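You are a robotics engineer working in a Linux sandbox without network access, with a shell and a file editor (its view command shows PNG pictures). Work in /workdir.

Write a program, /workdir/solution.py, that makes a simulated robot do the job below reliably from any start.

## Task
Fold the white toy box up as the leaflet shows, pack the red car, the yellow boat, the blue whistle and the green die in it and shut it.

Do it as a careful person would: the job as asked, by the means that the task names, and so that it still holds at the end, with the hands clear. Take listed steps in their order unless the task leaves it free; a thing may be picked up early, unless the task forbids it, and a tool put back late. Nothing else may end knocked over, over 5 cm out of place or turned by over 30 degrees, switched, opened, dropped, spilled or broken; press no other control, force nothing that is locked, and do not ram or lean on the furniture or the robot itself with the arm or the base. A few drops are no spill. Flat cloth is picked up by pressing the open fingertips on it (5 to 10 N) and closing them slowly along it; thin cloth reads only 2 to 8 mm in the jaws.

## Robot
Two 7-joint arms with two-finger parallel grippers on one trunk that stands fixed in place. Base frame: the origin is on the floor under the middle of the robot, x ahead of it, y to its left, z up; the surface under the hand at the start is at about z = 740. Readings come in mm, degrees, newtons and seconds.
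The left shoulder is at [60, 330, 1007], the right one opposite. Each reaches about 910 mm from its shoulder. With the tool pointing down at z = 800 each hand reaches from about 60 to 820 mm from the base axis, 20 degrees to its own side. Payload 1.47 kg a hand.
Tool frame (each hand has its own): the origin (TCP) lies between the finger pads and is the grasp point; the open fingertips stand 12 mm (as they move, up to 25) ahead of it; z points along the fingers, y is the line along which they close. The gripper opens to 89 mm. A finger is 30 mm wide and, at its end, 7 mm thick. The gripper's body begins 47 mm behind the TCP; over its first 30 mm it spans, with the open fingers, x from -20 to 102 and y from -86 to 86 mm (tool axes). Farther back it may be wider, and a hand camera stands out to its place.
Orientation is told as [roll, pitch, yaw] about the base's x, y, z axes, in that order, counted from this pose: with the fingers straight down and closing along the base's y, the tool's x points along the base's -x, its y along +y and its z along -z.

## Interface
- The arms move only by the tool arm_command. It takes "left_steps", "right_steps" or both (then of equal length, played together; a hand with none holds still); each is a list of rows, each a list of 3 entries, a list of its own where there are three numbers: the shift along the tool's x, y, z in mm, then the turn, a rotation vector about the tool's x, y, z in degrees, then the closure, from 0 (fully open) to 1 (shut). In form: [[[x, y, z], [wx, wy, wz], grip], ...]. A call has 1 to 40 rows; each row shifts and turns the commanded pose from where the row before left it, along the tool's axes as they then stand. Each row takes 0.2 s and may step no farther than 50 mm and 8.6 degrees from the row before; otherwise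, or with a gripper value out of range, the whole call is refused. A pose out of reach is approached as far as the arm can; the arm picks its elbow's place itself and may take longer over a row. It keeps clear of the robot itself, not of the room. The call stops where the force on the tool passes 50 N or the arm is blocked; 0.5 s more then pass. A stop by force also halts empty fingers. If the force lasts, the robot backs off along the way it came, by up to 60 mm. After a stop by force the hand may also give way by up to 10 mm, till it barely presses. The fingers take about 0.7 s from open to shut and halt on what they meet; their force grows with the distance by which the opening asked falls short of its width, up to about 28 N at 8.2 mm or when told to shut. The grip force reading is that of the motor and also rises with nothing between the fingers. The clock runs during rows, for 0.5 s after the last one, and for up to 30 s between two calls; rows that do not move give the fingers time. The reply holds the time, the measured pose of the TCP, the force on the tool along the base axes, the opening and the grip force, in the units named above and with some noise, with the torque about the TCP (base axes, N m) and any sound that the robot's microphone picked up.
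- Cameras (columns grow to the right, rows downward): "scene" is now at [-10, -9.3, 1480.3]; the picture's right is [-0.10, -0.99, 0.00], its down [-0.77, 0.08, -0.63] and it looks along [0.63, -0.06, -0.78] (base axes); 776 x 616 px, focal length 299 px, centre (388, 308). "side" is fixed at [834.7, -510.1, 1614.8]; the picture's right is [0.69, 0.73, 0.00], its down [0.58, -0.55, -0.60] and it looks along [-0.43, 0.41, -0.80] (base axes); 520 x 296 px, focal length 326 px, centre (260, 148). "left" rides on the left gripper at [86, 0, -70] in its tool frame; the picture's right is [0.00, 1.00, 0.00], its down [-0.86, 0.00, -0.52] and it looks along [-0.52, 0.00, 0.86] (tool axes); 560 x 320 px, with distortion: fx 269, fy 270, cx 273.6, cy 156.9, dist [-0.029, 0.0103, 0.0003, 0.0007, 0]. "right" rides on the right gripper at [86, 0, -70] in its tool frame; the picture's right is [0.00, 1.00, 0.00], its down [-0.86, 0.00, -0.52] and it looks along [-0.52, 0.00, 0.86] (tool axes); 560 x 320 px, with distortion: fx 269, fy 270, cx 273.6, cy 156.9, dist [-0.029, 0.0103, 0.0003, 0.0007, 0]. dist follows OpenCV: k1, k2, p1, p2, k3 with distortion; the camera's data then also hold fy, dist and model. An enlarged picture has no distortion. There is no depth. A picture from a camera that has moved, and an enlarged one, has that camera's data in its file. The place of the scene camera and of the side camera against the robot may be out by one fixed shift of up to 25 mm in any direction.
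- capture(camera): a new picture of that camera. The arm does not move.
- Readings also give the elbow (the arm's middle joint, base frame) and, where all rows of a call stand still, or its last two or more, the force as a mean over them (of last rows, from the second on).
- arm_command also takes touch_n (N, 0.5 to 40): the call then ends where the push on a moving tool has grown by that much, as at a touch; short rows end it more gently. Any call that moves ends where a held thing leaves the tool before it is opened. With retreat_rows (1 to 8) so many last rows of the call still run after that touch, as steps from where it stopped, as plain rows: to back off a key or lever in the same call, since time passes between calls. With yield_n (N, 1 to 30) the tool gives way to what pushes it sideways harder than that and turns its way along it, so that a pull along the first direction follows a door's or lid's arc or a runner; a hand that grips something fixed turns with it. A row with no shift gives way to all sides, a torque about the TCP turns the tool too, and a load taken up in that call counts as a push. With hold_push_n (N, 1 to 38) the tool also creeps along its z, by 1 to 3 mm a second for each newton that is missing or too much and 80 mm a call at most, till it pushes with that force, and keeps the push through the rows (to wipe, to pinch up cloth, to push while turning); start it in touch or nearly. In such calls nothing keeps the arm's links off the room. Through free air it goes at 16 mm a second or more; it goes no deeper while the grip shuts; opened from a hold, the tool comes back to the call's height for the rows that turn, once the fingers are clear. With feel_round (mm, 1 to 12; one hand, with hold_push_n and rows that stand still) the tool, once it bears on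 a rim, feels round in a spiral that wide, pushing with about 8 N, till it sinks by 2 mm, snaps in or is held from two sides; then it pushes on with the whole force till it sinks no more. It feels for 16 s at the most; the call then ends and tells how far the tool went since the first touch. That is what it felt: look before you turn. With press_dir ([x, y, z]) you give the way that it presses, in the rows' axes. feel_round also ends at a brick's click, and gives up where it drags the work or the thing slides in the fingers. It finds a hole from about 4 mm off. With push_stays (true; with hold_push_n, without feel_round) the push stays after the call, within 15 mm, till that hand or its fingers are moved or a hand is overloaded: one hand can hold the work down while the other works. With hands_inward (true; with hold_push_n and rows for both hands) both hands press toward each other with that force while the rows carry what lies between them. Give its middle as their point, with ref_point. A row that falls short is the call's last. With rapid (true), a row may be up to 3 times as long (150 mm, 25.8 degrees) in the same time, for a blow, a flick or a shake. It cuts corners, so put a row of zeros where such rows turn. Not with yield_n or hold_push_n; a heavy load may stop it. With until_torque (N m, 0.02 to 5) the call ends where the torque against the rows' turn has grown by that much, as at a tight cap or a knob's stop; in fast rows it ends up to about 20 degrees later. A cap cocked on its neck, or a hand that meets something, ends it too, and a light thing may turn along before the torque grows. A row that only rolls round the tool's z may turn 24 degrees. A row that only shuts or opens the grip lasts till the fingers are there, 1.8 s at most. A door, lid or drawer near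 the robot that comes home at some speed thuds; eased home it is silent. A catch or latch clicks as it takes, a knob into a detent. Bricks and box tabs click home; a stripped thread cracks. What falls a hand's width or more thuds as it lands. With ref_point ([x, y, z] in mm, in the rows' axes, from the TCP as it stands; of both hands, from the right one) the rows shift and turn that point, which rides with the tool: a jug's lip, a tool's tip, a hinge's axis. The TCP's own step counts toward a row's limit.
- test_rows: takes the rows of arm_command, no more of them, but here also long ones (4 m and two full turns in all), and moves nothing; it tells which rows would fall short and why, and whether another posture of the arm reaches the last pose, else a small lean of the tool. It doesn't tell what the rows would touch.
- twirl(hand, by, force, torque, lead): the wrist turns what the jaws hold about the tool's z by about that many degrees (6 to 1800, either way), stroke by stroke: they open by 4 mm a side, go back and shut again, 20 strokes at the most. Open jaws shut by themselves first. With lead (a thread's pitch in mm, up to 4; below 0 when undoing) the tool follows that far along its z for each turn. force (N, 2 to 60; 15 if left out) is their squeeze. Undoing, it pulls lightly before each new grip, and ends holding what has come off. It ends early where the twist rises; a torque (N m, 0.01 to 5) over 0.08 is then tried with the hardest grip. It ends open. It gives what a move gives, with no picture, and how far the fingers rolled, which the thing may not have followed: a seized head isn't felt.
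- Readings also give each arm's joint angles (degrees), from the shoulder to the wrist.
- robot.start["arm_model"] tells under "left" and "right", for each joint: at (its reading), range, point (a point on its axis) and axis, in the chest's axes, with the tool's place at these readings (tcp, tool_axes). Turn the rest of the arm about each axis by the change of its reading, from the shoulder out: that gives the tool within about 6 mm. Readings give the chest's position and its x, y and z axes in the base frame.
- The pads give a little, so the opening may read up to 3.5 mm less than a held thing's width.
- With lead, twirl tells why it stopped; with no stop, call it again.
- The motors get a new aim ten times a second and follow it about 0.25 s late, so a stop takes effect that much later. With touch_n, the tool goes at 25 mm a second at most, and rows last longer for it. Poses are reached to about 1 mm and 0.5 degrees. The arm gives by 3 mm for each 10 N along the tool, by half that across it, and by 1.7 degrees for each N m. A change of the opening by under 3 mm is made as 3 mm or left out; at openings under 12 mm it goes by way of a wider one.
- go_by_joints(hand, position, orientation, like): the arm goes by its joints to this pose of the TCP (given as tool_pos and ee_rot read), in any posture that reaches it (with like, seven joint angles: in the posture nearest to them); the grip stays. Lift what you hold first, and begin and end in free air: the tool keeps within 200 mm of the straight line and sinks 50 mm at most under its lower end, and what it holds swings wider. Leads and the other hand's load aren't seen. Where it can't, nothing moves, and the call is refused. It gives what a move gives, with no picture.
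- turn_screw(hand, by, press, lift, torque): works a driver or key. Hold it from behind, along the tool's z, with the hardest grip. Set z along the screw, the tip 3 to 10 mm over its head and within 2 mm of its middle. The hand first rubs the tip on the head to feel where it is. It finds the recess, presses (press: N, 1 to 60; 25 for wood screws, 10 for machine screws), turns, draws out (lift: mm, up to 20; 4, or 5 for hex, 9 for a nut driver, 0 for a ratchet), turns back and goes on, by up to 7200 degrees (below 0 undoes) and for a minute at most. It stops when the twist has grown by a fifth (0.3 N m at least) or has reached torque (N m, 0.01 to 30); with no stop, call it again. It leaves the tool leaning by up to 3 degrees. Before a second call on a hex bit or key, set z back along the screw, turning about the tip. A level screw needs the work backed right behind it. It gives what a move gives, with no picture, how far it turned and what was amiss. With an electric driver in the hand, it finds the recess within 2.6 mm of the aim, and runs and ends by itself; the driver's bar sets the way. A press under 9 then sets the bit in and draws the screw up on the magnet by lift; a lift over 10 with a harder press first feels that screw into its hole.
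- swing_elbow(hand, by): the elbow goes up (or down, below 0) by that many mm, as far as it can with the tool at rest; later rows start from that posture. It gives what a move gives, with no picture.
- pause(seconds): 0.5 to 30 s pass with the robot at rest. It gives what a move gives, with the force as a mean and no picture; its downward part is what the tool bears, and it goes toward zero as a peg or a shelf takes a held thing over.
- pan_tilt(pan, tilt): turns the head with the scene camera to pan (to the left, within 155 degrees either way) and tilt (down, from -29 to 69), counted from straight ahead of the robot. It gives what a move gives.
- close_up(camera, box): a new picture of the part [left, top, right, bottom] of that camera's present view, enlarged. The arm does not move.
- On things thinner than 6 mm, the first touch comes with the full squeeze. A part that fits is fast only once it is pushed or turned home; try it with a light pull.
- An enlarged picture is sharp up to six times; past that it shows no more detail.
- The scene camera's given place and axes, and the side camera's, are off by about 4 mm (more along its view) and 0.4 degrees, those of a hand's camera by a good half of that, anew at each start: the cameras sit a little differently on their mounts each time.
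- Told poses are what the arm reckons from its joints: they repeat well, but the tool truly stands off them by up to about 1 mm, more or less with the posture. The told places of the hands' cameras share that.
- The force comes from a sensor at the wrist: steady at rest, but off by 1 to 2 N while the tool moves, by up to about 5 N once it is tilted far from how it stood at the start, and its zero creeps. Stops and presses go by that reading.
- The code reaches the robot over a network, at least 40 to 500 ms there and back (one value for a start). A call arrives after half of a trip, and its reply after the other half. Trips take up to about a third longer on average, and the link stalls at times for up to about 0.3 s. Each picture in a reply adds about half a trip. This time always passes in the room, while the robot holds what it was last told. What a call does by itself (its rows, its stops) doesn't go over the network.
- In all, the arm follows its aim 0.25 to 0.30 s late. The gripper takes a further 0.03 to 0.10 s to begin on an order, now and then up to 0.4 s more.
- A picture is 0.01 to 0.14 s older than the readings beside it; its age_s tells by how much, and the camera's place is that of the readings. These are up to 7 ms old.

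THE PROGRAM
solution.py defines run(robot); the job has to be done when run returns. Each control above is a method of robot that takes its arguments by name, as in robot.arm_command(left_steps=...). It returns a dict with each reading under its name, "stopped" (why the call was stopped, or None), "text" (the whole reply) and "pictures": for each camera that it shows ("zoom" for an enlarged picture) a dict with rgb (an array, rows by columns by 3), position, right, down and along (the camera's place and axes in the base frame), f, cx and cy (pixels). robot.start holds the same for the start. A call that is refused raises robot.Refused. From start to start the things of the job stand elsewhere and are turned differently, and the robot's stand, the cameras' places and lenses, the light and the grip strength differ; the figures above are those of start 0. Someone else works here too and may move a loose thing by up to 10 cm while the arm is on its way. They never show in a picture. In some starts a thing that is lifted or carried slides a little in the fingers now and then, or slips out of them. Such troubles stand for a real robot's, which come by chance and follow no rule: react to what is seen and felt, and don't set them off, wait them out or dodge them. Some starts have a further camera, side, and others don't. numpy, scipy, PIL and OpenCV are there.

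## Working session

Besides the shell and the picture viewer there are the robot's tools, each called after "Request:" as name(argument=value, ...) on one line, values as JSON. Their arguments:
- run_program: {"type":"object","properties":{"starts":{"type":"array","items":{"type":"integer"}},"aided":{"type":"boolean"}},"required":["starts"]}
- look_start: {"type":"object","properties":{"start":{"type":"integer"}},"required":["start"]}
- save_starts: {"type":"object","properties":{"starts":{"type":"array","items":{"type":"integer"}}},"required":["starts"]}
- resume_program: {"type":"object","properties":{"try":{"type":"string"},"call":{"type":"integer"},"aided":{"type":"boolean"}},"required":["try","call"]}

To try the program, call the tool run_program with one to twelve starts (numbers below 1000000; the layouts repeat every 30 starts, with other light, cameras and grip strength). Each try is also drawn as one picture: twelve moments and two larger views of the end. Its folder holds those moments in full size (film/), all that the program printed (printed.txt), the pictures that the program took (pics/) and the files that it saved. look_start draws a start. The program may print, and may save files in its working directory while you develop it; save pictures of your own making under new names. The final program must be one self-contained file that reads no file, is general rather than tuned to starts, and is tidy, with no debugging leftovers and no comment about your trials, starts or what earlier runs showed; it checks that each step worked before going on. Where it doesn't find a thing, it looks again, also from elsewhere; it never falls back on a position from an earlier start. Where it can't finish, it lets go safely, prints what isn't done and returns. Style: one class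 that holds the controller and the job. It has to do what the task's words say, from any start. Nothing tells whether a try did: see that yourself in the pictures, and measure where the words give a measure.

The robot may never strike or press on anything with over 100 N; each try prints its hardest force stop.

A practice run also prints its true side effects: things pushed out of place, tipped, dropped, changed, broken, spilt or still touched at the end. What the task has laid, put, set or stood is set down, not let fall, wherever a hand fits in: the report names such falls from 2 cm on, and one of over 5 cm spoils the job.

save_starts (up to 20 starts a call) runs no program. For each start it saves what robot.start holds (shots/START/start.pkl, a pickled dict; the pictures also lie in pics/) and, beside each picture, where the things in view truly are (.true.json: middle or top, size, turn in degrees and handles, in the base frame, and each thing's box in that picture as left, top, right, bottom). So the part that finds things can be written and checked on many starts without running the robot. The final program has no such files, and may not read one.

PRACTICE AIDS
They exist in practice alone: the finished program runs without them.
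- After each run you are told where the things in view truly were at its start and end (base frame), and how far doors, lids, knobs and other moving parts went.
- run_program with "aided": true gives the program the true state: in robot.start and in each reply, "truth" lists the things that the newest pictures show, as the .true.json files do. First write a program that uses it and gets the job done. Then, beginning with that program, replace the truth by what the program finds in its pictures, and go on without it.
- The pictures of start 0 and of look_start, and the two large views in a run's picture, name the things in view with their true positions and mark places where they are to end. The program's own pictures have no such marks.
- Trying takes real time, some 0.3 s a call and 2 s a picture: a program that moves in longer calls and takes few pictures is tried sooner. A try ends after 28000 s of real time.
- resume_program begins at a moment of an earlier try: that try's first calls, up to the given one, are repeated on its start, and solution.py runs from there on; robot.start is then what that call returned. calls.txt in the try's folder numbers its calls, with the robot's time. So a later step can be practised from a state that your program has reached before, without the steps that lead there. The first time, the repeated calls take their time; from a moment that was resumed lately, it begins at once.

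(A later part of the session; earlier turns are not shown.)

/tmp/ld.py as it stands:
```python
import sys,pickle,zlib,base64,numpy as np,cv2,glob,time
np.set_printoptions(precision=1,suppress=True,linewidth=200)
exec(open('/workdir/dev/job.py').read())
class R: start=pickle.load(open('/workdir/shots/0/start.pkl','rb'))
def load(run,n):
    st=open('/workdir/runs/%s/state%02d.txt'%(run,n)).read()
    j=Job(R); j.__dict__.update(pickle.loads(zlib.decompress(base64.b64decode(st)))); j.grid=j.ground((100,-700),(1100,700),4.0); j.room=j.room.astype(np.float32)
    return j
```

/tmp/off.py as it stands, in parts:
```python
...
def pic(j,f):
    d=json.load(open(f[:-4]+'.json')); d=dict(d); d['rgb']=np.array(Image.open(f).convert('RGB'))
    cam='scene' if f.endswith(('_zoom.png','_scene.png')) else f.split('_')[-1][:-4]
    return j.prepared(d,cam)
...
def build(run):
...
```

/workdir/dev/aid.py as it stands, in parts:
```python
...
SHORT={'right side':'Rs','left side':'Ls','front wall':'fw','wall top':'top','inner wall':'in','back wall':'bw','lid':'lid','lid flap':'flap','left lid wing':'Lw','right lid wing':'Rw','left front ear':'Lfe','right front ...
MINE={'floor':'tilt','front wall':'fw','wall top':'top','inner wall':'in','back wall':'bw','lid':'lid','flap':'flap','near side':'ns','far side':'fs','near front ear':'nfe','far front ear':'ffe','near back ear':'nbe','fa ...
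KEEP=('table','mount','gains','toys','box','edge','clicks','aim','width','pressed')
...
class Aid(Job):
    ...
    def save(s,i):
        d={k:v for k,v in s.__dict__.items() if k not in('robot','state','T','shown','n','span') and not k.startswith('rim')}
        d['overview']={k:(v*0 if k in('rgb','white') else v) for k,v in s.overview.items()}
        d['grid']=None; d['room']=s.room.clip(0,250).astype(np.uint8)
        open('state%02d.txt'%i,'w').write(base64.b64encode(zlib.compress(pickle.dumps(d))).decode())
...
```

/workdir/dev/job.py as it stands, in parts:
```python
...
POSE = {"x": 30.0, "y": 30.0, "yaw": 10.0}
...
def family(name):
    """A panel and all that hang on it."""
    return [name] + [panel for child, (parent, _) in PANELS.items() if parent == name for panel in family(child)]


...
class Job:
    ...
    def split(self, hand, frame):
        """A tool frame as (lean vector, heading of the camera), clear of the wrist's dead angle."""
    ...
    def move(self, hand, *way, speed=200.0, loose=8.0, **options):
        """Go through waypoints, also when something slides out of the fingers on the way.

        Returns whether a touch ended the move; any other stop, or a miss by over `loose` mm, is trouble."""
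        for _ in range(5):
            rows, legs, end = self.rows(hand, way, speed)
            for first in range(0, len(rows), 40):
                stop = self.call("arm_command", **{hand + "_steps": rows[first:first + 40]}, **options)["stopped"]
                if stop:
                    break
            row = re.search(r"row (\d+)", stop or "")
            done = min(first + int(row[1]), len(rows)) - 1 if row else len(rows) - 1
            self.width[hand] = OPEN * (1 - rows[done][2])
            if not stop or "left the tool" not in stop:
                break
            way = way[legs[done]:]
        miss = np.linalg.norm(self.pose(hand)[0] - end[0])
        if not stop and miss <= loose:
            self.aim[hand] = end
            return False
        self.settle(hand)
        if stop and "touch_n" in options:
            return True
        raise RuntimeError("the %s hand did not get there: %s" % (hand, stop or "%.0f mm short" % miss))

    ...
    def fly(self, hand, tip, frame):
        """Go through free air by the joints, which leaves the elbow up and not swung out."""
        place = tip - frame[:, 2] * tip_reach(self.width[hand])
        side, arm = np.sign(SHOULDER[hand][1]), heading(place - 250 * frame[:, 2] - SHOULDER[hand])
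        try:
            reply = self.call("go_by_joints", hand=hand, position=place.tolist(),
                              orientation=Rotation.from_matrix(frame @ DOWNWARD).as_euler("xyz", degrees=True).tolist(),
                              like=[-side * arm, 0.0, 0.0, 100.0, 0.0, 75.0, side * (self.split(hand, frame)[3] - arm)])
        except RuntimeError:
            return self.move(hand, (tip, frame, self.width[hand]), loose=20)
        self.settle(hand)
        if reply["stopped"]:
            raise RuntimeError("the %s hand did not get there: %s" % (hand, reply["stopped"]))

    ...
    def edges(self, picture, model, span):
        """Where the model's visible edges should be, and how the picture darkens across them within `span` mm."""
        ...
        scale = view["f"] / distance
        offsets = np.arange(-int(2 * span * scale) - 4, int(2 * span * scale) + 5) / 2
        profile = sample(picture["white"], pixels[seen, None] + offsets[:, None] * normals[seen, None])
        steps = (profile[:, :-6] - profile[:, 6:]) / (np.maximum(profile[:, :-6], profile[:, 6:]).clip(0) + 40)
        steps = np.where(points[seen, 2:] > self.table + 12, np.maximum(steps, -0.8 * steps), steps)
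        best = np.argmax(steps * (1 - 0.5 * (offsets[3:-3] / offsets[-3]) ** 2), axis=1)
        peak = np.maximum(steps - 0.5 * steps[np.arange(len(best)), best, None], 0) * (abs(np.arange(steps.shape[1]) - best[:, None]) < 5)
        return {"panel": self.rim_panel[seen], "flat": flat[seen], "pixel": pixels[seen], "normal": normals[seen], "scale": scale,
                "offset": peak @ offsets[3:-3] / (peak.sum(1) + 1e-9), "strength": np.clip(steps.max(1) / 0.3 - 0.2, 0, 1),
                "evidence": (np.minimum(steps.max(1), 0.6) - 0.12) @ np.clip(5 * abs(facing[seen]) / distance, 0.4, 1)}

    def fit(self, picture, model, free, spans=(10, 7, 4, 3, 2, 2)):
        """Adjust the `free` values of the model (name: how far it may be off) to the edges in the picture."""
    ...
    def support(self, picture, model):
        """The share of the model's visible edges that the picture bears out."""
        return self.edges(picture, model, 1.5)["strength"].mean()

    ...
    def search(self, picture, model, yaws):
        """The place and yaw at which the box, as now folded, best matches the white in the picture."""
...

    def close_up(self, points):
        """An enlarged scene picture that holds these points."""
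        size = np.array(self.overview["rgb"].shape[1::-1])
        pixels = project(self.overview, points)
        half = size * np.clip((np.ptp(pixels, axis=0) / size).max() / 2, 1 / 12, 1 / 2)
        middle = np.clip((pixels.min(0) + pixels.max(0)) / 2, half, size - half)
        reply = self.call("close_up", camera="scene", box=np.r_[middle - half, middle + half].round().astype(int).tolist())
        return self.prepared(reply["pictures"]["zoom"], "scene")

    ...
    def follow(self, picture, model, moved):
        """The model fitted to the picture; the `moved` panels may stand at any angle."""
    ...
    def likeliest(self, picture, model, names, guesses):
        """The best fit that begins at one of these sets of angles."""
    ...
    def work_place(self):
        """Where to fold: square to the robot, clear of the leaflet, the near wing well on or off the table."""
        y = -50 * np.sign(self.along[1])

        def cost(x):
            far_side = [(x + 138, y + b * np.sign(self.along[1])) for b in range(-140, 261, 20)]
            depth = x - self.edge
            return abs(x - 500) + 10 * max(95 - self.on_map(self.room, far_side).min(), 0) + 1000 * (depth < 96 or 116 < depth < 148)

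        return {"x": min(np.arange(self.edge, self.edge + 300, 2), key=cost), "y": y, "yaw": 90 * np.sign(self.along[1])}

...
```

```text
truly, parts that move: white toy box lid flap turns from 90 (shut) to 0 (open) degrees: 0 at the start, 0 to 137.6 on the way, 86.1 at the end; white toy box lid turns from 90 (shut) to 0 (open) degrees: 0 at the start, -0.6 to 93.8 on the way, 93.8 at the end; white toy box right lid wing turns from 90 (shut) to 0 (open) degrees: 0 at the start, 0 to 153.2 on the way, 90.4 at the end; white toy box left lid wing turns from 90 (shut) to 0 (open) degrees: 0 at the start, -0.1 to 153.9 on the way, 91.1 at the end; white toy box left front ear turns from 90 (shut) to 0 (open) degrees: -0 at the start, -25.4 to 153.2 on the way, 89.6 at the end; white toy box inner wall turns from 90 (shut) to 0 (open) degrees: -0 at the start, -0.2 to 131.3 on the way, 90.5 at the end; white toy box wall top turns from 90 (shut) to 0 (open) degrees: -0 at the start, -0 to 89.8 on the way, 88.7 at the end; white toy box back wall turns from 90 (shut) to 0 (open) degrees: -0 at the start, -1.2 to 90.5 on the way, 87.6 at the end
The box is folded, packed and shut.

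start 126: the program ran to its end; ended at 950 s after 560 calls; force stops 0; side effects: none; picture: runs/086_start126/film.png
truly, at the start (base frame, mm): white toy box middle [565.0, 76.0, 741.0], turned -164.0 degrees; red car middle [403.0, 69.0, 749.0], turned 112.0 degrees; white toy box inside top [565.0, 75.0, 742.0], turned -164.0 degrees; yellow boat middle [738.0, -352.0, 750.0], turned 125.0 degrees; blue whistle middle [681.0, -280.0, 748.0], turned 130.0 degrees; green die middle [541.0, 306.0, 750.0], turned 176.0 degrees; white toy box front wall middle [538.0, 170.0, 741.0], turned to -0.0 degrees (shut 90.0, open 0.0); white toy box wall top middle [530.0, 198.0, 741.0], turned to -0.0 degrees (shut 90.0, open 0.0); white toy box inner wall middle [523.0, 225.0, 741.0], turned to -0.0 degrees (shut 90.0, open 0.0); white toy box left front ear middle [645.0, 201.0, 741.0], turned to -0.0 degrees (shut 90.0, open 0.0); white toy box left side middle [672.0, 106.0, 741.0], turned to -0.0 degrees (shut 90.0, open 0.0); white toy box right front ear middle [430.0, 141.0, 741.0], turned to -0.0 degrees (shut 90.0, open 0.0); white toy box right side middle [457.0, 45.0, 741.0], turned to -0.0 degrees (shut 90.0, open 0.0); white toy box right lid wing middle [519.0, -141.0, 741.0], turned to 0.0 degrees (shut 90.0, open 0.0); white toy box back wall middle [591.0, -19.0, 741.0], turned to -0.0 degrees (shut 90.0, open 0.0); white toy box lid flap middle [641.0, -197.0, 741.0], turned to 0.0 degrees (shut 90.0, open 0.0)
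truly, at the end (base frame, mm): white toy box middle [483.0, 62.0, 741.0], turned -180.0 degrees; red car middle [503.0, 90.0, 751.0], turned -179.0 degrees; white toy box inside top [483.0, 60.0, 742.0], turned -180.0 degrees; yellow boat middle [447.0, 41.0, 752.0], turned 87.0 degrees; blue whistle middle [521.0, 34.0, 750.0], turned 63.0 degrees; green die middle [442.0, 93.0, 752.0], turned -180.0 degrees; white toy box wall top middle [482.0, 132.0, 793.0], turned to 89.0 degrees (shut 90.0, open 0.0); white toy box right front ear middle [426.0, 131.0, 767.0], turned to 89.6 degrees (shut 90.0, open 0.0); white toy box lid flap middle [482.0, 125.0, 774.0], turned to 88.7 degrees (shut 90.0, open 0.0); white toy box front wall middle [482.0, 134.0, 767.0], turned to 89.5 degrees (shut 90.0, open 0.0); white toy box inner wall middle [482.0, 129.0, 767.0], turned to 90.2 degrees (shut 90.0, open 0.0); white toy box left front ear middle [540.0, 132.0, 767.0], turned to 89.6 degrees (shut 90.0, open 0.0); white toy box lid middle [483.0, 56.0, 795.0], turned to 91.0 degrees (shut 90.0, open 0.0); white toy box right lid wing middle [401.0, 60.0, 775.0], turned to 91.4 degrees (shut 90.0, open 0.0); white toy box right side middle [397.0, 61.0, 767.0], turned to 90.2 degrees (shut 90.0, open 0.0); white axle pin middle [503.0, -590.0, 759.0], turned 0.0 degrees
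truly, parts that move: white toy box front wall turns from 90 (shut) to 0 (open) degrees: -0 at the start, -0.1 to 90.7 on the way, 89.5 at the end; white toy box wall top turns from 90 (shut) to 0 (open) degrees: -0 at the start, -0 to 90.1 on the way, 89 at the end; white toy box inner wall turns from 90 (shut) to 0 (open) degrees: -0 at the start, -0.2 to 130.4 on the way, 90.2 at the end; white toy box left front ear turns from 90 (shut) to 0 (open) degrees: -0 at the start, -17.4 to 153.1 on the way, 89.6 at the end; white toy box left side turns from 90 (shut) to 0 (open) degrees: -0 at the start, -0 to 145.4 on the way, 89.3 at the end; white toy box right front ear turns from 90 (shut) to 0 (open) degrees: -0 at the start, -21.7 to 151.8 on the way, 89.6 at the end; white toy box right side turns from 90 (shut) to 0 (open) degrees: -0 at the start, -0.1 to 146.8 on the way, 90.2 at the end; white toy box right lid wing turns from 90 (shut) to 0 (open) degrees: 0 at the start, -0.1 to 154.5 on the way, 91.4 at the end
Trying again: the fingers missed the blue whistle
The box is folded, packed and shut.

start 143: the program ran to its end; ended at 949 s after 570 calls; force stops 0; side effects: none; picture: runs/086_start143/film.png
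truly, at the start (base frame, mm): white toy box middle [622.0, 100.0, 741.0], turned 173.0 degrees; red car middle [603.0, 321.0, 749.0], turned 178.0 degrees; white toy box inside top [622.0, 99.0, 742.0], turned 173.0 degrees; yellow boat middle [639.0, -358.0, 750.0], turned 61.0 degrees; blue whistle middle [765.0, -197.0, 748.0], turned -43.0 degrees; green die middle [518.0, 297.0, 750.0], turned 52.0 degrees; green wiper cup middle [495.0, -618.0, 754.0], turned -90.0 degrees; ball bearing middle [534.0, -560.0, 758.0], turned 0.0 degrees; yellow felt plug middle [472.0, -545.0, 753.0], turned -90.0 degrees; ball bearing middle [598.0, -560.0, 758.0], turned 0.0 degrees; white axle pin middle [553.0, -490.0, 759.0], turned 0.0 degrees; roller base middle [632.0, -710.0, 750.0], turned -90.0 degrees; white toy box right front ear middle [522.0, 212.0, 741.0], turned to -0.0 degrees (shut 90.0, open 0.0); white axle pin middle [601.0, -490.0, 759.0], turned 180.0 degrees; ball bearing middle [662.0, -560.0, 758.0], turned 0.0 degrees; white toy box right side middle [510.0, 113.0, 741.0], turned to -0.0 degrees (shut 90.0, open 0.0)
truly, at the end (base frame, mm): white toy box middle [519.0, 57.0, 741.0], turned 179.0 degrees; red car middle [540.0, 94.0, 751.0], turned 180.0 degrees; white toy box inside top [519.0, 55.0, 742.0], turned 179.0 degrees; yellow boat middle [489.0, 38.0, 750.0], turned 93.0 degrees; blue whistle middle [532.0, 28.0, 750.0], turned -88.0 degrees; green die middle [478.0, 91.0, 752.0], turned -179.0 degrees; white toy box wall top middle [520.0, 127.0, 793.0], turned to 89.5 degrees (shut 90.0, open 0.0); white toy box right front ear middle [463.0, 127.0, 767.0], turned to 89.6 degrees (shut 90.0, open 0.0); white toy box lid flap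 middle [520.0, 120.0, 773.0], turned to 88.3 degrees (shut 90.0, open 0.0); white toy box front wall middle [520.0, 129.0, 767.0], turned to 89.5 degrees (shut 90.0, open 0.0); white toy box inner wall middle [520.0, 124.0, 767.0], turned to 89.7 degrees (shut 90.0, open 0.0); white axle pin middle [553.0, -490.0, 759.0], turned 0.0 degrees; white toy box right lid wing middle [437.0, 56.0, 774.0], turned to 90.8 degrees (shut 90.0, open 0.0); yellow felt plug middle [472.0, -545.0, 753.0], turned -90.0 degrees; white toy box left front ear middle [577.0, 126.0, 767.0], turned to 89.6 degrees (shut 90.0, open 0.0); white toy box right side middle [433.0, 57.0, 767.0], turned to 90.0 degrees (shut 90.0, open 0.0)
truly, parts that move: white toy box right front ear turns from 90 (shut) to 0 (open) degrees: -0 at the start, -24.8 to 151 on the way, 89.6 at the end; white toy box right side turns from 90 (shut) to 0 (open) degrees: -0 at the start, -0 to 147.9 on the way, 90 at the end; white toy box lid flap turns from 90 (shut) to 0 (open) degrees: 0 at the start, 0 to 137.1 on the way, 88.3 at the end; white toy box inner wall turns from 90 (shut) to 0 (open) degrees: -0 at the start, -0 to 131.7 on the way, 89.7 at the end; white toy box right lid wing turns from 90 (shut) to 0 (open) degrees: 0 at the start, -0.3 to 153.5 on the way, 90.8 at the end; white toy box wall top turns from 90 (shut) to 0 (open) degrees: -0 at the start, -0.6 to 90.4 on the way, 89.5 at the end; white toy box front wall turns from 90 (shut) to 0 (open) degrees: -0 at the start, -0.1 to 90.8 on the way, 89.5 at the end; white toy box back wall turns from 90 (shut) to 0 (open) degrees: -0 at the start, -1.2 to 90.5 on the way, 87.7 at the end
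Trying again: the fingers missed the blue whistle
Trying again: the toy slipped out
Trying again: the toy slipped out
The box is folded, packed and shut.

start 145: the program ran to its end; ended at 977 s after 525 calls; force stops 0; side effects: none; picture: runs/086_start145/film.png
truly, at the start (base frame, mm): white toy box middle [647.0, 102.0, 741.0], turned 175.0 degrees; red car middle [490.0, 298.0, 749.0], turned -168.0 degrees; white toy box inside top [647.0, 101.0, 742.0], turned 175.0 degrees; yellow boat middle [549.0, -395.0, 750.0], turned 168.0 degrees; blue whistle middle [800.0, -290.0, 748.0], turned 162.0 degrees; green die middle [471.0, 192.0, 750.0], turned 3.0 degrees; white toy box lid flap middle [624.0, -180.0, 741.0], turned to 0.0 degrees (shut 90.0, open 0.0); white toy box right side middle [535.0, 112.0, 741.0], turned to -0.0 degrees (shut 90.0, open 0.0); white toy box right front ear middle [544.0, 210.0, 741.0], turned to -0.0 degrees (shut 90.0, open 0.0); white toy box right lid wing middle [528.0, -85.0, 741.0], turned to 0.0 degrees (shut 90.0, open 0.0); white toy box lid middle [631.0, -90.0, 741.0], turned to 0.0 degrees (shut 90.0, open 0.0); white toy box right back ear middle [527.0, 14.0, 741.0], turned to 0.0 degrees (shut 90.0, open 0.0); white toy box left lid wing middle [733.0, -102.0, 741.0], turned to 0.0 degrees (shut 90.0, open 0.0); white toy box front wall middle [655.0, 200.0, 741.0], turned to -0.0 degrees (shut 90.0, open 0.0); white toy box wall top middle [657.0, 229.0, 741.0], turned to -0.0 degrees (shut 90.0, open 0.0); white toy box inner wall middle [659.0, 256.0, 741.0], turned to -0.0 degrees (shut 90.0, open 0.0)
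truly, at the end (base frame, mm): white toy box middle [516.0, 58.0, 741.0], turned -180.0 degrees; red car middle [536.0, 94.0, 751.0], turned -180.0 degrees; white toy box inside top [516.0, 57.0, 742.0], turned -180.0 degrees; blue whistle middle [549.0, 40.0, 750.0], turned 88.0 degrees; green die middle [474.0, 93.0, 752.0], turned 0.0 degrees; white toy box wall top middle [516.0, 128.0, 793.0], turned to 88.6 degrees (shut 90.0, open 0.0); white toy box right front ear middle [460.0, 128.0, 767.0], turned to 89.6 degrees (shut 90.0, open 0.0); white toy box front wall middle [516.0, 130.0, 767.0], turned to 89.5 degrees (shut 90.0, open 0.0); white toy box lid flap middle [516.0, 122.0, 772.0], turned to 87.9 degrees (shut 90.0, open 0.0); white toy box inner wall middle [516.0, 125.0, 768.0], turned to 90.6 degrees (shut 90.0, open 0.0); white toy box right lid wing middle [435.0, 56.0, 773.0], turned to 92.0 degrees (shut 90.0, open 0.0); white toy box left front ear middle [573.0, 128.0, 767.0], turned to 89.6 degrees (shut 90.0, open 0.0); white toy box right side middle [430.0, 58.0, 767.0], turned to 90.1 degrees (shut 90.0, open 0.0); white toy box lid middle [516.0, 52.0, 793.0], turned to 91.9 degrees (shut 90.0, open 0.0); white toy box right back ear middle [458.0, -12.0, 767.0], turned to 89.5 degrees (shut 90.0, open 0.0); white axle pin middle [553.0, -590.0, 759.0], turned 0.0 degrees
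truly, parts that move: white toy box lid flap turns from 90 (shut) to 0 (open) degrees: 0 at the start, 0 to 138.6 on the way, 87.9 at the end; white toy box right side turns from 90 (shut) to 0 (open) degrees: -0 at the start, -0 to 147.4 on the way, 90.1 at the end; white toy box right front ear turns from 90 (shut) to 0 (open) degrees: -0 at the start, -23.4 to 152.4 on the way, 89.6 at the end; white toy box right lid wing turns from 90 (shut) to 0 (open) degrees: 0 at the start, -0.3 to 155.3 on the way, 92 at the end; white toy box lid turns from 90 (shut) to 0 (open) degrees: 0 at the start, -0.6 to 92.3 on the way, 91.9 at the end; white toy box right back ear turns from 90 (shut) to 0 (open) degrees: 0 at the start, -23.4 to 151.7 on the way, 89.5 at the end; white toy box left lid wing turns from 90 (shut) to 0 (open) degrees: 0 at the start, 0 to 154.7 on the way, 91.9 at the end; white toy box front wall turns from 90 (shut) to 0 (open) degrees: -0 at the start, -0.1 to 91 on the way, 89.5 at the end
Trying again: the right hand did not get there: stopped in row 1 (right hand): the arm was blocked (hand on something outside); the commanded pose is now the measured one
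The box is folded, packed and shut.

start 149: the program ran to its end; ended at 1036 s after 575 calls; force stops 0; side effects: none; picture: runs/086_start149/film.png
truly, at the start (base frame, mm): white toy box middle [649.0, 136.0, 741.0], turned -8.0 degrees; red car middle [787.0, 464.0, 749.0], turned 5.0 degrees; white toy box inside top [649.0, 137.0, 742.0], turned -8.0 degrees; yellow boat middle [525.0, -97.0, 750.0], turned 0.0 degrees; blue whistle middle [630.0, -98.0, 748.0], turned -130.0 degrees; green die middle [650.0, 569.0, 750.0], turned -118.0 degrees; white toy box left front ear middle [525.0, 52.0, 741.0], turned to -0.0 degrees (shut 90.0, open 0.0); white toy box left lid wing middle [573.0, 344.0, 741.0], turned to 0.0 degrees (shut 90.0, open 0.0); white toy box inner wall middle [628.0, -18.0, 741.0], turned to -0.0 degrees (shut 90.0, open 0.0); white toy box wall top middle [632.0, 10.0, 741.0], turned to -0.0 degrees (shut 90.0, open 0.0); white toy box front wall middle [636.0, 38.0, 741.0], turned to -0.0 degrees (shut 90.0, open 0.0); white toy box left back ear middle [551.0, 247.0, 741.0], turned to 0.0 degrees (shut 90.0, open 0.0); white toy box left side middle [537.0, 150.0, 741.0], turned to -0.0 degrees (shut 90.0, open 0.0); white toy box lid flap middle [686.0, 416.0, 741.0], turned to 0.0 degrees (shut 90.0, open 0.0); white toy box lid middle [674.0, 327.0, 741.0], turned to 0.0 degrees (shut 90.0, open 0.0); white toy box back wall middle [661.0, 233.0, 741.0], turned to -0.0 degrees (shut 90.0, open 0.0)
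truly, at the end (base frame, mm): white toy box middle [566.0, -56.0, 741.0], turned 2.0 degrees; red car middle [588.0, -90.0, 751.0], turned -3.0 degrees; white toy box inside top [566.0, -54.0, 742.0], turned 2.0 degrees; yellow boat middle [535.0, -34.0, 752.0], turned -89.0 degrees; blue whistle middle [593.0, -26.0, 750.0], turned -118.0 degrees; green die middle [527.0, -98.0, 752.0], turned -90.0 degrees; white toy box left front ear middle [512.0, -127.0, 767.0], turned to 89.6 degrees (shut 90.0, open 0.0); white toy box wall top middle [569.0, -126.0, 793.0], turned to 89.1 degrees (shut 90.0, open 0.0); yellow felt plug middle [522.0, -495.0, 753.0], turned -90.0 degrees; white axle pin middle [603.0, -440.0, 759.0], turned 0.0 degrees; white toy box front wall middle [569.0, -128.0, 767.0], turned to 89.5 degrees (shut 90.0, open 0.0); white toy box lid flap middle [568.0, -119.0, 772.0], turned to 87.7 degrees (shut 90.0, open 0.0); white toy box inner wall middle [568.0, -123.0, 767.0], turned to 90.1 degrees (shut 90.0, open 0.0); white toy box left lid wing middle [484.0, -56.0, 773.0], turned to 91.3 degrees (shut 90.0, open 0.0); white toy box left side middle [481.0, -58.0, 767.0], turned to 90.1 degrees (shut 90.0, open 0.0); ball bearing middle [584.0, -510.0, 758.0], turned 0.0 degrees
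truly, parts that move: white toy box left front ear turns from 90 (shut) to 0 (open) degrees: -0 at the start, -25.5 to 151.4 on the way, 89.6 at the end; white toy box left lid wing turns from 90 (shut) to 0 (open) degrees: 0 at the start, -0.7 to 154.2 on the way, 91.3 at the end; white toy box inner wall turns from 90 (shut) to 0 (open) degrees: -0 at the start, -0 to 130.1 on the way, 90.1 at the end; white toy box wall top turns from 90 (shut) to 0 (open) degrees: -0 at the start, -0.2 to 90 on the way, 89.1 at the end; white toy box front wall turns from 90 (shut) to 0 (open) degrees: -0 at the start, -0.1 to 90.7 on the way, 89.5 at the end; white toy box left back ear turns from 90 (shut) to 0 (open) degrees: 0 at the start, -25.5 to 153.1 on the way, 89.5 at the end; white toy box left side turns from 90 (shut) to 0 (open) degrees: -0 at the start, -0 to 148.2 on the way, 90.1 at the end; white toy box lid flap turns from 90 (shut) to 0 (open) degrees: 0 at the start, 0 to 137.6 on the way, 87.7 at the end
Trying again: the toy slipped out
The box is folded, packed and shut.

start 160: the program ran to its end; ended at 1084 s after 552 calls; force stops 0; side effects: none; picture: runs/086_start160/film.png
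truly, at the start (base frame, mm): white toy box middle [590.0, 180.0, 741.0], turned 151.0 degrees; red car middle [652.0, 471.0, 749.0], turned -91.0 degrees; white toy box inside top [589.0, 179.0, 742.0], turned 151.0 degrees; yellow boat middle [560.0, -195.0, 750.0], turned -119.0 degrees; blue whistle middle [704.0, -268.0, 748.0], turned 70.0 degrees; green die middle [582.0, 395.0, 750.0], turned 11.0 degrees; white toy box lid flap middle [451.0, -67.0, 741.0], turned to 0.0 degrees (shut 90.0, open 0.0); white toy box lid middle [495.0, 12.0, 741.0], turned to 0.0 degrees (shut 90.0, open 0.0); white toy box left lid wing middle [583.0, -41.0, 741.0], turned to 0.0 degrees (shut 90.0, open 0.0); white toy box right side middle [492.0, 235.0, 741.0], turned to -0.0 degrees (shut 90.0, open 0.0); white toy box right front ear middle [541.0, 321.0, 741.0], turned to -0.0 degrees (shut 90.0, open 0.0); white toy box right lid wing middle [404.0, 59.0, 741.0], turned to 0.0 degrees (shut 90.0, open 0.0); white toy box back wall middle [542.0, 94.0, 741.0], turned to -0.0 degrees (shut 90.0, open 0.0); white toy box right back ear middle [445.0, 150.0, 741.0], turned to 0.0 degrees (shut 90.0, open 0.0); white toy box left back ear middle [639.0, 40.0, 741.0], turned to 0.0 degrees (shut 90.0, open 0.0); white toy box front wall middle [638.0, 266.0, 741.0], turned to -0.0 degrees (shut 90.0, open 0.0)
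truly, at the end (base frame, mm): white toy box middle [516.0, 75.0, 741.0], turned 179.0 degrees; red car middle [538.0, 107.0, 751.0], turned -1.0 degrees; white toy box inside top [516.0, 73.0, 742.0], turned 179.0 degrees; yellow boat middle [485.0, 46.0, 752.0], turned -92.0 degrees; blue whistle middle [555.0, 53.0, 750.0], turned 70.0 degrees; green die middle [475.0, 112.0, 752.0], turned -1.0 degrees; white toy box wall top middle [517.0, 145.0, 793.0], turned to 89.4 degrees (shut 90.0, open 0.0); white toy box right front ear middle [460.0, 145.0, 767.0], turned to 89.6 degrees (shut 90.0, open 0.0); white toy box front wall middle [517.0, 147.0, 767.0], turned to 89.5 degrees (shut 90.0, open 0.0); white toy box inner wall middle [517.0, 142.0, 767.0], turned to 89.8 degrees (shut 90.0, open 0.0); white toy box lid flap middle [516.0, -7.0, 919.0], turned to 82.2 degrees (shut 90.0, open 0.0); white toy box right lid wing middle [434.0, -10.0, 851.0], turned to 91.8 degrees (shut 90.0, open 0.0); white toy box lid middle [515.0, -31.0, 848.0], turned to 43.4 degrees (shut 90.0, open 0.0); white axle pin middle [553.0, -490.0, 759.0], turned 0.0 degrees; white toy box right side middle [430.0, 76.0, 767.0], turned to 89.9 degrees (shut 90.0, open 0.0); white toy box left front ear middle [574.0, 144.0, 767.0], turned to 89.6 degrees (shut 90.0, open 0.0)
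truly, parts that move: white toy box lid flap turns from 90 (shut) to 0 (open) degrees: 0 at the start, 0 to 138.8 on the way, 82.2 at the end; white toy box lid turns from 90 (shut) to 0 (open) degrees: 0 at the start, -0.7 to 75.4 on the way, 43.4 at the end; white toy box left lid wing turns from 90 (shut) to 0 (open) degrees: 0 at the start, 0 to 151.4 on the way, 89.5 at the end; white toy box right side turns from 90 (shut) to 0 (open) degrees: -0 at the start, -0 to 148.5 on the way, 89.9 at the end; white toy box right front ear turns from 90 (shut) to 0 (open) degrees: -0 at the start, -26.6 to 150.1 on the way, 89.6 at the end; white toy box right lid wing turns from 90 (shut) to 0 (open) degrees: 0 at the start, -0.1 to 155.1 on the way, 91.8 at the end; white toy box back wall turns from 90 (shut) to 0 (open) degrees: -0 at the start, -0.8 to 90.5 on the way, 47.9 at the end; white toy box right back ear turns from 90 (shut) to 0 (open) degrees: 0 at the start, -26.5 to 152 on the way, 89.2 at the end
Trying again: the fingers missed the red car
Could not shut the lid: the box cannot be made out
Could not shut the lid: the box cannot be made out
Could not shut the lid: the box cannot be made out
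Not done: shut the lid

start 163: the program ran to its end; ended at 1012 s after 522 calls; force stops 0; side effects: none; picture: runs/086_start163/film.png
truly, at the start (base frame, mm): white toy box middle [416.0, -34.0, 741.0], turned -160.0 degrees; red car middle [420.0, 374.0, 749.0], turned -160.0 degrees; white toy box inside top [416.0, -35.0, 742.0], turned -160.0 degrees; yellow boat middle [664.0, -239.0, 750.0], turned -44.0 degrees; blue whistle middle [324.0, -376.0, 748.0], turned -75.0 degrees; green die middle [499.0, 242.0, 750.0], turned -19.0 degrees; white toy box left front ear middle [487.0, 97.0, 741.0], turned to -0.0 degrees (shut 90.0, open 0.0); white toy box right lid wing middle [387.0, -254.0, 741.0], turned to 0.0 degrees (shut 90.0, open 0.0); white toy box inner wall middle [363.0, 111.0, 741.0], turned to -0.0 degrees (shut 90.0, open 0.0); white toy box lid middle [482.0, -215.0, 741.0], turned to 0.0 degrees (shut 90.0, open 0.0); white toy box wall top middle [373.0, 85.0, 741.0], turned to -0.0 degrees (shut 90.0, open 0.0); white toy box right back ear middle [345.0, -164.0, 741.0], turned to 0.0 degrees (shut 90.0, open 0.0); leaflet middle [706.0, 38.0, 873.0], turned -93.0 degrees; white toy box back wall middle [450.0, -127.0, 741.0], turned to -0.0 degrees (shut 90.0, open 0.0); white toy box front wall middle [382.0, 58.0, 741.0], turned to -0.0 degrees (shut 90.0, open 0.0); white toy box left side middle [521.0, 4.0, 741.0], turned to -0.0 degrees (shut 90.0, open 0.0)
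truly, at the end (base frame, mm): white toy box middle [381.0, 55.0, 741.0], turned -179.0 degrees; red car middle [402.0, 89.0, 751.0], turned -179.0 degrees; white toy box inside top [381.0, 54.0, 742.0], turned -179.0 degrees; yellow boat middle [349.0, 34.0, 752.0], turned -89.0 degrees; blue whistle middle [408.0, 37.0, 750.0], turned -115.0 degrees; green die middle [339.0, 93.0, 752.0], turned 43.0 degrees; white toy box wall top middle [380.0, 125.0, 793.0], turned to 87.9 degrees (shut 90.0, open 0.0); white toy box lid flap middle [380.0, 119.0, 773.0], turned to 88.3 degrees (shut 90.0, open 0.0); white toy box front wall middle [380.0, 128.0, 767.0], turned to 89.5 degrees (shut 90.0, open 0.0); white toy box left front ear middle [437.0, 126.0, 767.0], turned to 89.6 degrees (shut 90.0, open 0.0); white toy box inner wall middle [380.0, 122.0, 768.0], turned to 91.3 degrees (shut 90.0, open 0.0); white toy box right front ear middle [323.0, 124.0, 767.0], turned to 89.6 degrees (shut 90.0, open 0.0); white axle pin middle [401.0, -540.0, 759.0], turned 180.0 degrees; white axle pin middle [353.0, -540.0, 759.0], turned 0.0 degrees; white axle pin middle [449.0, -540.0, 759.0], turned 180.0 degrees; white toy box lid middle [381.0, 50.0, 794.0], turned to 91.4 degrees (shut 90.0, open 0.0)
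truly, parts that move: white toy box left front ear turns from 90 (shut) to 0 (open) degrees: -0 at the start, -19.7 to 154.9 on the way, 89.6 at the end; white toy box right lid wing turns from 90 (shut) to 0 (open) degrees: 0 at the start, 0 to 153.8 on the way, 91 at the end; white toy box inner wall turns from 90 (shut) to 0 (open) degrees: -0 at the start, -0 to 132.5 on the way, 91.3 at the end; white toy box lid turns from 90 (shut) to 0 (open) degrees: 0 at the start, -0.6 to 91.8 on the way, 91.4 at the end; white toy box wall top turns from 90 (shut) to 0 (open) degrees: -0 at the start, -3.1 to 89.8 on the way, 87.9 at the end; white toy box right back ear turns from 90 (shut) to 0 (open) degrees: 0 at the start, -26.8 to 152.3 on the way, 89.5 at the end; white toy box back wall turns from 90 (shut) to 0 (open) degrees: -0 at the start, -0.4 to 90.5 on the way, 87.6 at the end; white toy box front wall turns from 90 (shut) to 0 (open) degrees: -0 at the start, -0.1 to 91.2 on the way, 89.5 at the end
The box is folded, packed and shut.

start 170: the program ran to its end; ended at 887 s after 531 calls; force stops 0; side effects: none; picture: runs/086_start170/film.png
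truly, at the start (base frame, mm): white toy box middle [554.0, 177.0, 741.0], turned -176.0 degrees; red car middle [576.0, 502.0, 749.0], turned 50.0 degrees; white toy box inside top [554.0, 176.0, 742.0], turned -176.0 degrees; yellow boat middle [411.0, -199.0, 750.0], turned -131.0 degrees; blue whistle middle [406.0, 45.0, 748.0], turned -101.0 degrees; green die middle [425.0, 359.0, 750.0], turned 1.0 degrees; white toy box right lid wing middle [464.0, -25.0, 741.0], turned to 0.0 degrees (shut 90.0, open 0.0); white toy box lid middle [566.0, -15.0, 741.0], turned to 0.0 degrees (shut 90.0, open 0.0); white toy box lid flap middle [571.0, -105.0, 741.0], turned to 0.0 degrees (shut 90.0, open 0.0); white toy box right back ear middle [448.0, 73.0, 741.0], turned to 0.0 degrees (shut 90.0, open 0.0); white toy box back wall middle [560.0, 79.0, 741.0], turned to -0.0 degrees (shut 90.0, open 0.0); white toy box left lid wing middle [668.0, -12.0, 741.0], turned to 0.0 degrees (shut 90.0, open 0.0); white toy box right side middle [442.0, 170.0, 741.0], turned to -0.0 degrees (shut 90.0, open 0.0); white toy box left back ear middle [671.0, 87.0, 741.0], turned to 0.0 degrees (shut 90.0, open 0.0); white toy box right front ear middle [436.0, 269.0, 741.0], turned to -0.0 degrees (shut 90.0, open 0.0); white toy box inner wall middle [544.0, 331.0, 741.0], turned to -0.0 degrees (shut 90.0, open 0.0)
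truly, at the end (base frame, mm): white toy box middle [515.0, 56.0, 741.0], turned -180.0 degrees; red car middle [534.0, 97.0, 751.0], turned 179.0 degrees; white toy box inside top [515.0, 55.0, 742.0], turned -180.0 degrees; yellow boat middle [483.0, 27.0, 752.0], turned -88.0 degrees; blue whistle middle [543.0, 23.0, 750.0], turned -104.0 degrees; green die middle [472.0, 89.0, 752.0], turned 0.0 degrees; white toy box wall top middle [515.0, 126.0, 793.0], turned to 89.7 degrees (shut 90.0, open 0.0); white toy box right front ear middle [458.0, 126.0, 767.0], turned to 89.6 degrees (shut 90.0, open 0.0); white axle pin middle [503.0, -490.0, 759.0], turned 0.0 degrees; white toy box front wall middle [515.0, 128.0, 767.0], turned to 89.5 degrees (shut 90.0, open 0.0); white toy box lid flap middle [515.0, 120.0, 773.0], turned to 88.3 degrees (shut 90.0, open 0.0); white toy box inner wall middle [515.0, 123.0, 767.0], turned to 89.5 degrees (shut 90.0, open 0.0); white axle pin middle [551.0, -490.0, 759.0], turned 180.0 degrees; yellow felt plug middle [422.0, -545.0, 753.0], turned -90.0 degrees; white toy box left front ear middle [572.0, 126.0, 767.0], turned to 89.6 degrees (shut 90.0, open 0.0); white toy box right lid wing middle [433.0, 54.0, 774.0], turned to 90.4 degrees (shut 90.0, open 0.0)
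truly, parts that move: white toy box right lid wing turns from 90 (shut) to 0 (open) degrees: 0 at the start, 0 to 153.4 on the way, 90.4 at the end; white toy box lid turns from 90 (shut) to 0 (open) degrees: 0 at the start, -0.6 to 91.8 on the way, 91.5 at the end; white toy box lid flap turns from 90 (shut) to 0 (open) degrees: 0 at the start, 0 to 136 on the way, 88.3 at the end; white toy box right back ear turns from 90 (shut) to 0 (open) degrees: 0 at the start, -26.4 to 153.3 on the way, 89.5 at the end; white toy box back wall turns from 90 (shut) to 0 (open) degrees: -0 at the start, -1.2 to 90.5 on the way, 87.6 at the end; white toy box left lid wing turns from 90 (shut) to 0 (open) degrees: 0 at the start, 0 to 153.5 on the way, 90.7 at the end; white toy box right side turns from 90 (shut) to 0 (open) degrees: -0 at the start, -0 to 148.5 on the way, 90.1 at the end; white toy box left back ear turns from 90 (shut) to 0 (open) degrees: 0 at the start, -19.8 to 152.5 on the way, 89.5 at the end
The box is folded, packed and shut.

start 177: the program ran to its end; ended at 983 s after 523 calls; force stops 0; side effects: none; picture: runs/086_start177/film.png
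truly, at the start (base frame, mm): white toy box middle [448.0, -2.0, 741.0], turned 174.0 degrees; red car middle [491.0, 279.0, 749.0], turned -136.0 degrees; white toy box inside top [448.0, -4.0, 742.0], turned 174.0 degrees; yellow boat middle [426.0, -280.0, 752.0], turned -92.0 degrees; blue whistle middle [544.0, -370.0, 748.0], turned 147.0 degrees; green die middle [624.0, 361.0, 750.0], turned 69.0 degrees; white toy box inner wall middle [464.0, 151.0, 741.0], turned to -0.0 degrees (shut 90.0, open 0.0); white toy box wall top middle [462.0, 123.0, 741.0], turned to -0.0 degrees (shut 90.0, open 0.0); white toy box front wall middle [459.0, 95.0, 741.0], turned to -0.0 degrees (shut 90.0, open 0.0); white toy box right front ear middle [348.0, 108.0, 741.0], turned to -0.0 degrees (shut 90.0, open 0.0); white toy box left front ear middle [570.0, 84.0, 741.0], turned to -0.0 degrees (shut 90.0, open 0.0); white toy box lid middle [428.0, -194.0, 741.0], turned to -0.0 degrees (shut 90.0, open 0.0); white toy box back wall middle [438.0, -100.0, 741.0], turned to -0.0 degrees (shut 90.0, open 0.0); white toy box right lid wing middle [326.0, -187.0, 741.0], turned to 0.0 degrees (shut 90.0, open 0.0); white toy box lid flap middle [419.0, -284.0, 741.0], turned to -0.0 degrees (shut 90.0, open 0.0); white toy box left lid wing middle [530.0, -208.0, 741.0], turned to 0.0 degrees (shut 90.0, open 0.0)
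truly, at the end (base frame, mm): white toy box middle [478.0, 64.0, 741.0], turned -179.0 degrees; red car middle [496.0, 100.0, 751.0], turned -180.0 degrees; white toy box inside top [478.0, 63.0, 742.0], turned -179.0 degrees; yellow boat middle [449.0, 39.0, 752.0], turned -93.0 degrees; blue whistle middle [517.0, 37.0, 750.0], turned 62.0 degrees; green die middle [435.0, 100.0, 752.0], turned -180.0 degrees; white toy box wall top middle [477.0, 134.0, 793.0], turned to 90.0 degrees (shut 90.0, open 0.0); white toy box right front ear middle [421.0, 133.0, 766.0], turned to 89.6 degrees (shut 90.0, open 0.0); white toy box lid flap middle [477.0, 128.0, 775.0], turned to 89.0 degrees (shut 90.0, open 0.0); white toy box front wall middle [477.0, 136.0, 767.0], turned to 89.5 degrees (shut 90.0, open 0.0); white toy box inner wall middle [477.0, 131.0, 767.0], turned to 89.2 degrees (shut 90.0, open 0.0); white toy box left front ear middle [534.0, 135.0, 767.0], turned to 89.6 degrees (shut 90.0, open 0.0); white axle pin middle [453.0, -540.0, 759.0], turned 0.0 degrees; white toy box lid middle [478.0, 58.0, 795.0], turned to 90.6 degrees (shut 90.0, open 0.0); white toy box right lid wing middle [396.0, 61.0, 775.0], turned to 91.2 degrees (shut 90.0, open 0.0); white axle pin middle [501.0, -540.0, 759.0], turned 180.0 degrees
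truly, parts that move: white toy box inner wall turns from 90 (shut) to 0 (open) degrees: -0 at the start, -0 to 133.6 on the way, 89.2 at the end; white toy box wall top turns from 90 (shut) to 0 (open) degrees: -0 at the start, -3 to 91.2 on the way, 90 at the end; white toy box front wall turns from 90 (shut) to 0 (open) degrees: -0 at the start, -0.1 to 91 on the way, 89.5 at the end; white toy box right front ear turns from 90 (shut) to 0 (open) degrees: -0 at the start, -22.2 to 154.8 on the way, 89.6 at the end; white toy box left front ear turns from 90 (shut) to 0 (open) degrees: -0 at the start, -21.8 to 152.1 on the way, 89.6 at the end; white toy box lid turns from 90 (shut) to 0 (open) degrees: -0 at the start, -0.6 to 91.3 on the way, 90.6 at the end; white toy box back wall turns from 90 (shut) to 0 (open) degrees: -0 at the start, -1.5 to 90.5 on the way, 87.6 at the end; white toy box right lid wing turns from 90 (shut) to 0 (open) degrees: 0 at the start, 0 to 154.3 on the way, 91.2 at the end
The box is folded, packed and shut.

start 193: the program ran to its end; ended at 1111 s after 582 calls; force stops 0; side effects: none; picture: runs/086_start193/film.png
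truly, at the start (base frame, mm): white toy box middle [416.0, -34.0, 741.0], turned -160.0 degrees; red car middle [420.0, 374.0, 749.0], turned -160.0 degrees; white toy box inside top [416.0, -35.0, 742.0], turned -160.0 degrees; yellow boat middle [664.0, -239.0, 750.0], turned -44.0 degrees; blue whistle middle [324.0, -376.0, 748.0], turned -75.0 degrees; green die middle [499.0, 242.0, 750.0], turned -19.0 degrees; white toy box left front ear middle [487.0, 97.0, 741.0], turned to -0.0 degrees (shut 90.0, open 0.0); white toy box inner wall middle [363.0, 111.0, 741.0], turned to -0.0 degrees (shut 90.0, open 0.0); white toy box wall top middle [373.0, 85.0, 741.0], turned to -0.0 degrees (shut 90.0, open 0.0); white toy box front wall middle [382.0, 58.0, 741.0], turned to -0.0 degrees (shut 90.0, open 0.0); white toy box right back ear middle [345.0, -164.0, 741.0], turned to 0.0 degrees (shut 90.0, open 0.0); white toy box back wall middle [450.0, -127.0, 741.0], turned to -0.0 degrees (shut 90.0, open 0.0); white toy box right side middle [311.0, -73.0, 741.0], turned to -0.0 degrees (shut 90.0, open 0.0); white toy box left side middle [521.0, 4.0, 741.0], turned to -0.0 degrees (shut 90.0, open 0.0); white toy box right lid wing middle [387.0, -254.0, 741.0], turned to 0.0 degrees (shut 90.0, open 0.0); white toy box lid middle [482.0, -215.0, 741.0], turned to 0.0 degrees (shut 90.0, open 0.0)
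truly, at the end (base frame, mm): white toy box middle [379.0, 53.0, 741.0], turned -180.0 degrees; red car middle [399.0, 87.0, 751.0], turned -179.0 degrees; white toy box inside top [379.0, 51.0, 742.0], turned -180.0 degrees; yellow boat middle [348.0, 28.0, 752.0], turned -93.0 degrees; blue whistle middle [407.0, 23.0, 750.0], turned -115.0 degrees; green die middle [337.0, 89.0, 752.0], turned 0.0 degrees; white toy box wall top middle [379.0, 123.0, 793.0], turned to 88.9 degrees (shut 90.0, open 0.0); white toy box front wall middle [379.0, 125.0, 767.0], turned to 89.5 degrees (shut 90.0, open 0.0); white toy box left front ear middle [435.0, 123.0, 767.0], turned to 89.6 degrees (shut 90.0, open 0.0); white toy box inner wall middle [379.0, 120.0, 767.0], turned to 90.3 degrees (shut 90.0, open 0.0); white toy box lid flap middle [379.0, 116.0, 767.0], turned to 86.1 degrees (shut 90.0, open 0.0); white toy box right front ear middle [322.0, 122.0, 767.0], turned to 89.6 degrees (shut 90.0, open 0.0); white axle pin middle [401.0, -540.0, 759.0], turned 180.0 degrees; white axle pin middle [353.0, -540.0, 759.0], turned 0.0 degrees; white axle pin middle [449.0, -540.0, 759.0], turned 180.0 degrees; white toy box lid middle [379.0, 47.0, 791.0], turned to 93.8 degrees (shut 90.0, open 0.0)
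truly, parts that move: white toy box left front ear turns from 90 (shut) to 0 (open) degrees: -0 at the start, -18.6 to 152.8 on the way, 89.6 at the end; white toy box inner wall turns from 90 (shut) to 0 (open) degrees: -0 at the start, -0 to 134.2 on the way, 90.3 at the end; white toy box wall top turns from 90 (shut) to 0 (open) degrees: -0 at the start, -3 to 90.4 on the way, 88.9 at the end; white toy box front wall turns from 90 (shut) to 0 (open) degrees: -0 at the start, -0.1 to 90.7 on the way, 89.5 at the end; white toy box right back ear turns from 90 (shut) to 0 (open) degrees: 0 at the start, -26.5 to 150.6 on the way, 89.5 at the end; white toy box back wall turns from 90 (shut) to 0 (open) degrees: -0 at the start, -0.9 to 90.5 on the way, 87.6 at the end; white toy box right side turns from 90 (shut) to 0 (open) degrees: -0 at the start, -0 to 148.5 on the way, 90.1 at the end; white toy box left side turns from 90 (shut) to 0 (open) degrees: -0 at the start, -0 to 145.8 on the way, 89.3 at the end
The box is folded, packed and shut.
```

```bash
cd /workdir; tail -62 runs/086_start160/calls.txt | tr '\n' ';' | sed 's/arm_command/a/g; s/ s / /g; s/go_by_joints/j/g; s/close_up/z/g; s/capture/c/g' | cut -c1-800; echo; ls runs/086_start160/pics/*.png | sed 's/.*\///; s/.png//' | sort -n | tail -27 | tr '\n' ' '; python3 - <<'E'
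from PIL import Image, ImageDraw
import glob
z=sorted(glob.glob('/workdir/runs/086_start160/pics/*_zoom.png'),key=lambda f:int(f.split('/')[-1].split('_')[0]))
fs=[z[-14],z[-13],z[-12],z[-1]]
im=Image.new('RGB',(4*340,270))
for i,f in enumerate(fs):
    p=Image.open(f).resize((340,270)); ImageDraw.Draw(p).text((4,4),f.split('/')[-1],fill=(255,0,0)); im.paste(p,(i*340,0))
im.save('/tmp/o.png')
E
```

```text
491 854.8 a;492 856.0 a;493 857.5 a;494 859.6 j;495 859.7 z;496 860.8 c;497 861.1 z;498 861.3 z;499 861.9 z;500 863.0 c;501 863.2 z;502 863.5 z;503 864.4 c;504 864.7 z;505 864.9 z;506 866.0 c;507 866.2 z;508 866.5 z;509 867.6 c;510 867.9 z;511 868.1 z;512 875.4 j;513 877.9 a;514 879.2 a;515 880.0 a;516 881.6 j;517 883.9 a;518 889.7 a;519 891.2 a;520 892.9 a;521 895.0 a;522 899.9 a;523 901.5 a;524 904.6 a;525 905.9 a;526 908.3 j;527 910.2 a;528 925.9 pause;529 927.9 a;530 929.6 a;531 932.1 j;532 932.2 z;533 950.6 c;534 951.5 z;535 964.8 c;536 965.5 z;537 978.9 c;538 979.9 z;539 991.5 z;540 1004.4 c;541 1005.1 z;542 1016.2 c;543 1017.0 z;544 1029.1 c;545 1029.8 z;546 1041.1 z;547 1054.9 c;548 1055.8 z;549 1068.8 c;550 1069.8 z;551 1083.5 c;552 1084.3 z;

552_scene 553_zoom 554_zoom 555_scene 556_zoom 557_zoom 579_zoom 580_scene 581_zoom 582_scene 583_zoom 584_scene 585_zoom 586_zoom 587_scene 588_zoom 589_scene 590_zoom 591_scene 592_zoom 593_zoom 594_scene 595_zoom 596_scene 597_zoom 598_scene 599_zoom 
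```

View /tmp/o.png

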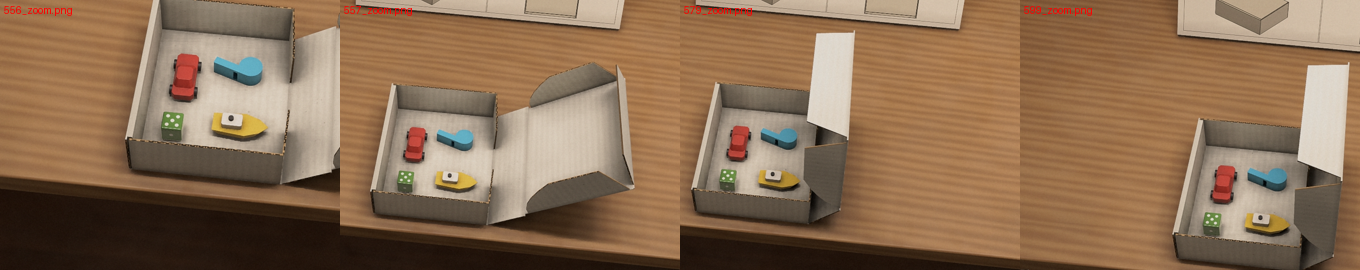

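```bash
cd /workdir; cat > /tmp/t7.py <<'E'
exec(open('/tmp/off.py').read())
j,fs=build('086_start160'); P=lambda k:pic(j,[f for f in fs if '/%d_'%k in f][0])
m={**j.box,**dict.fromkeys(family('floor')[1:],89.5),'floor':0.,'back wall':37.,'lid':0.,'flap':81.,'near wing':91.,'far wing':90.,'yaw':-90.}
w=P(555); m=j.search(w,m,[-92,-90,-88]); m=j.fit(w,m,POSE,spans=(16,10,7,5)); p=P(557)
m=j.fit(p,m,{**POSE,'dz':10.,'back wall':8.,'lid':5.,'flap':5.},spans=(14,10,7,4,3,2)); m=j.follow(p,m,())
show=lambda t,p,m:print(t,'%.2f'%j.support(p,m),np.array([m[k] for k in ('x','y','yaw','back wall','lid','flap')]))
show('before',p,m); pickle.dump(m,open('/tmp/m160.pkl','wb'))
p=P(579); G=[(wall, lid) for wall in (2, 12, 22, 29, 36, 43, 50, 88) for lid in range(0, 94, 4)]
t=time.time(); a=j.likeliest(p,m,('back wall','lid'),G); show('likeliest %.0fs'%(time.time()-t),p,a)
b=j.fit(p,{**m,'back wall':48.,'lid':43.,'y':m['y']+12},{**POSE,'back wall':12.,'lid':12.},spans=(14,10,7,4,3,2,2)); show('true guess',p,b)
ims=[]
for q in (a,b):
    im=p['rgb'].copy(); e=j.edges(p,q,1.5)
    for u,s in zip(e['pixel'],e['strength']): cv2.circle(im,tuple(u.astype(int)),3,(0,200,0) if s>.5 else (255,0,0),-1)
    ims.append(im[:,:480])
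Image.fromarray(np.hstack(ims)).resize((720,462)).save('/tmp/o.png')
E
python3 /tmp/t7.py
```

```text
before 0.95 [501.6  55.8 -90.5  35.7  -0.9  81.7]
likeliest 4s 0.77 [501.2  73.2 -91.2  51.1  41.5  81.7]
true guess 0.95 [501.4  78.7 -90.6  46.7  44.5  81.7]
```

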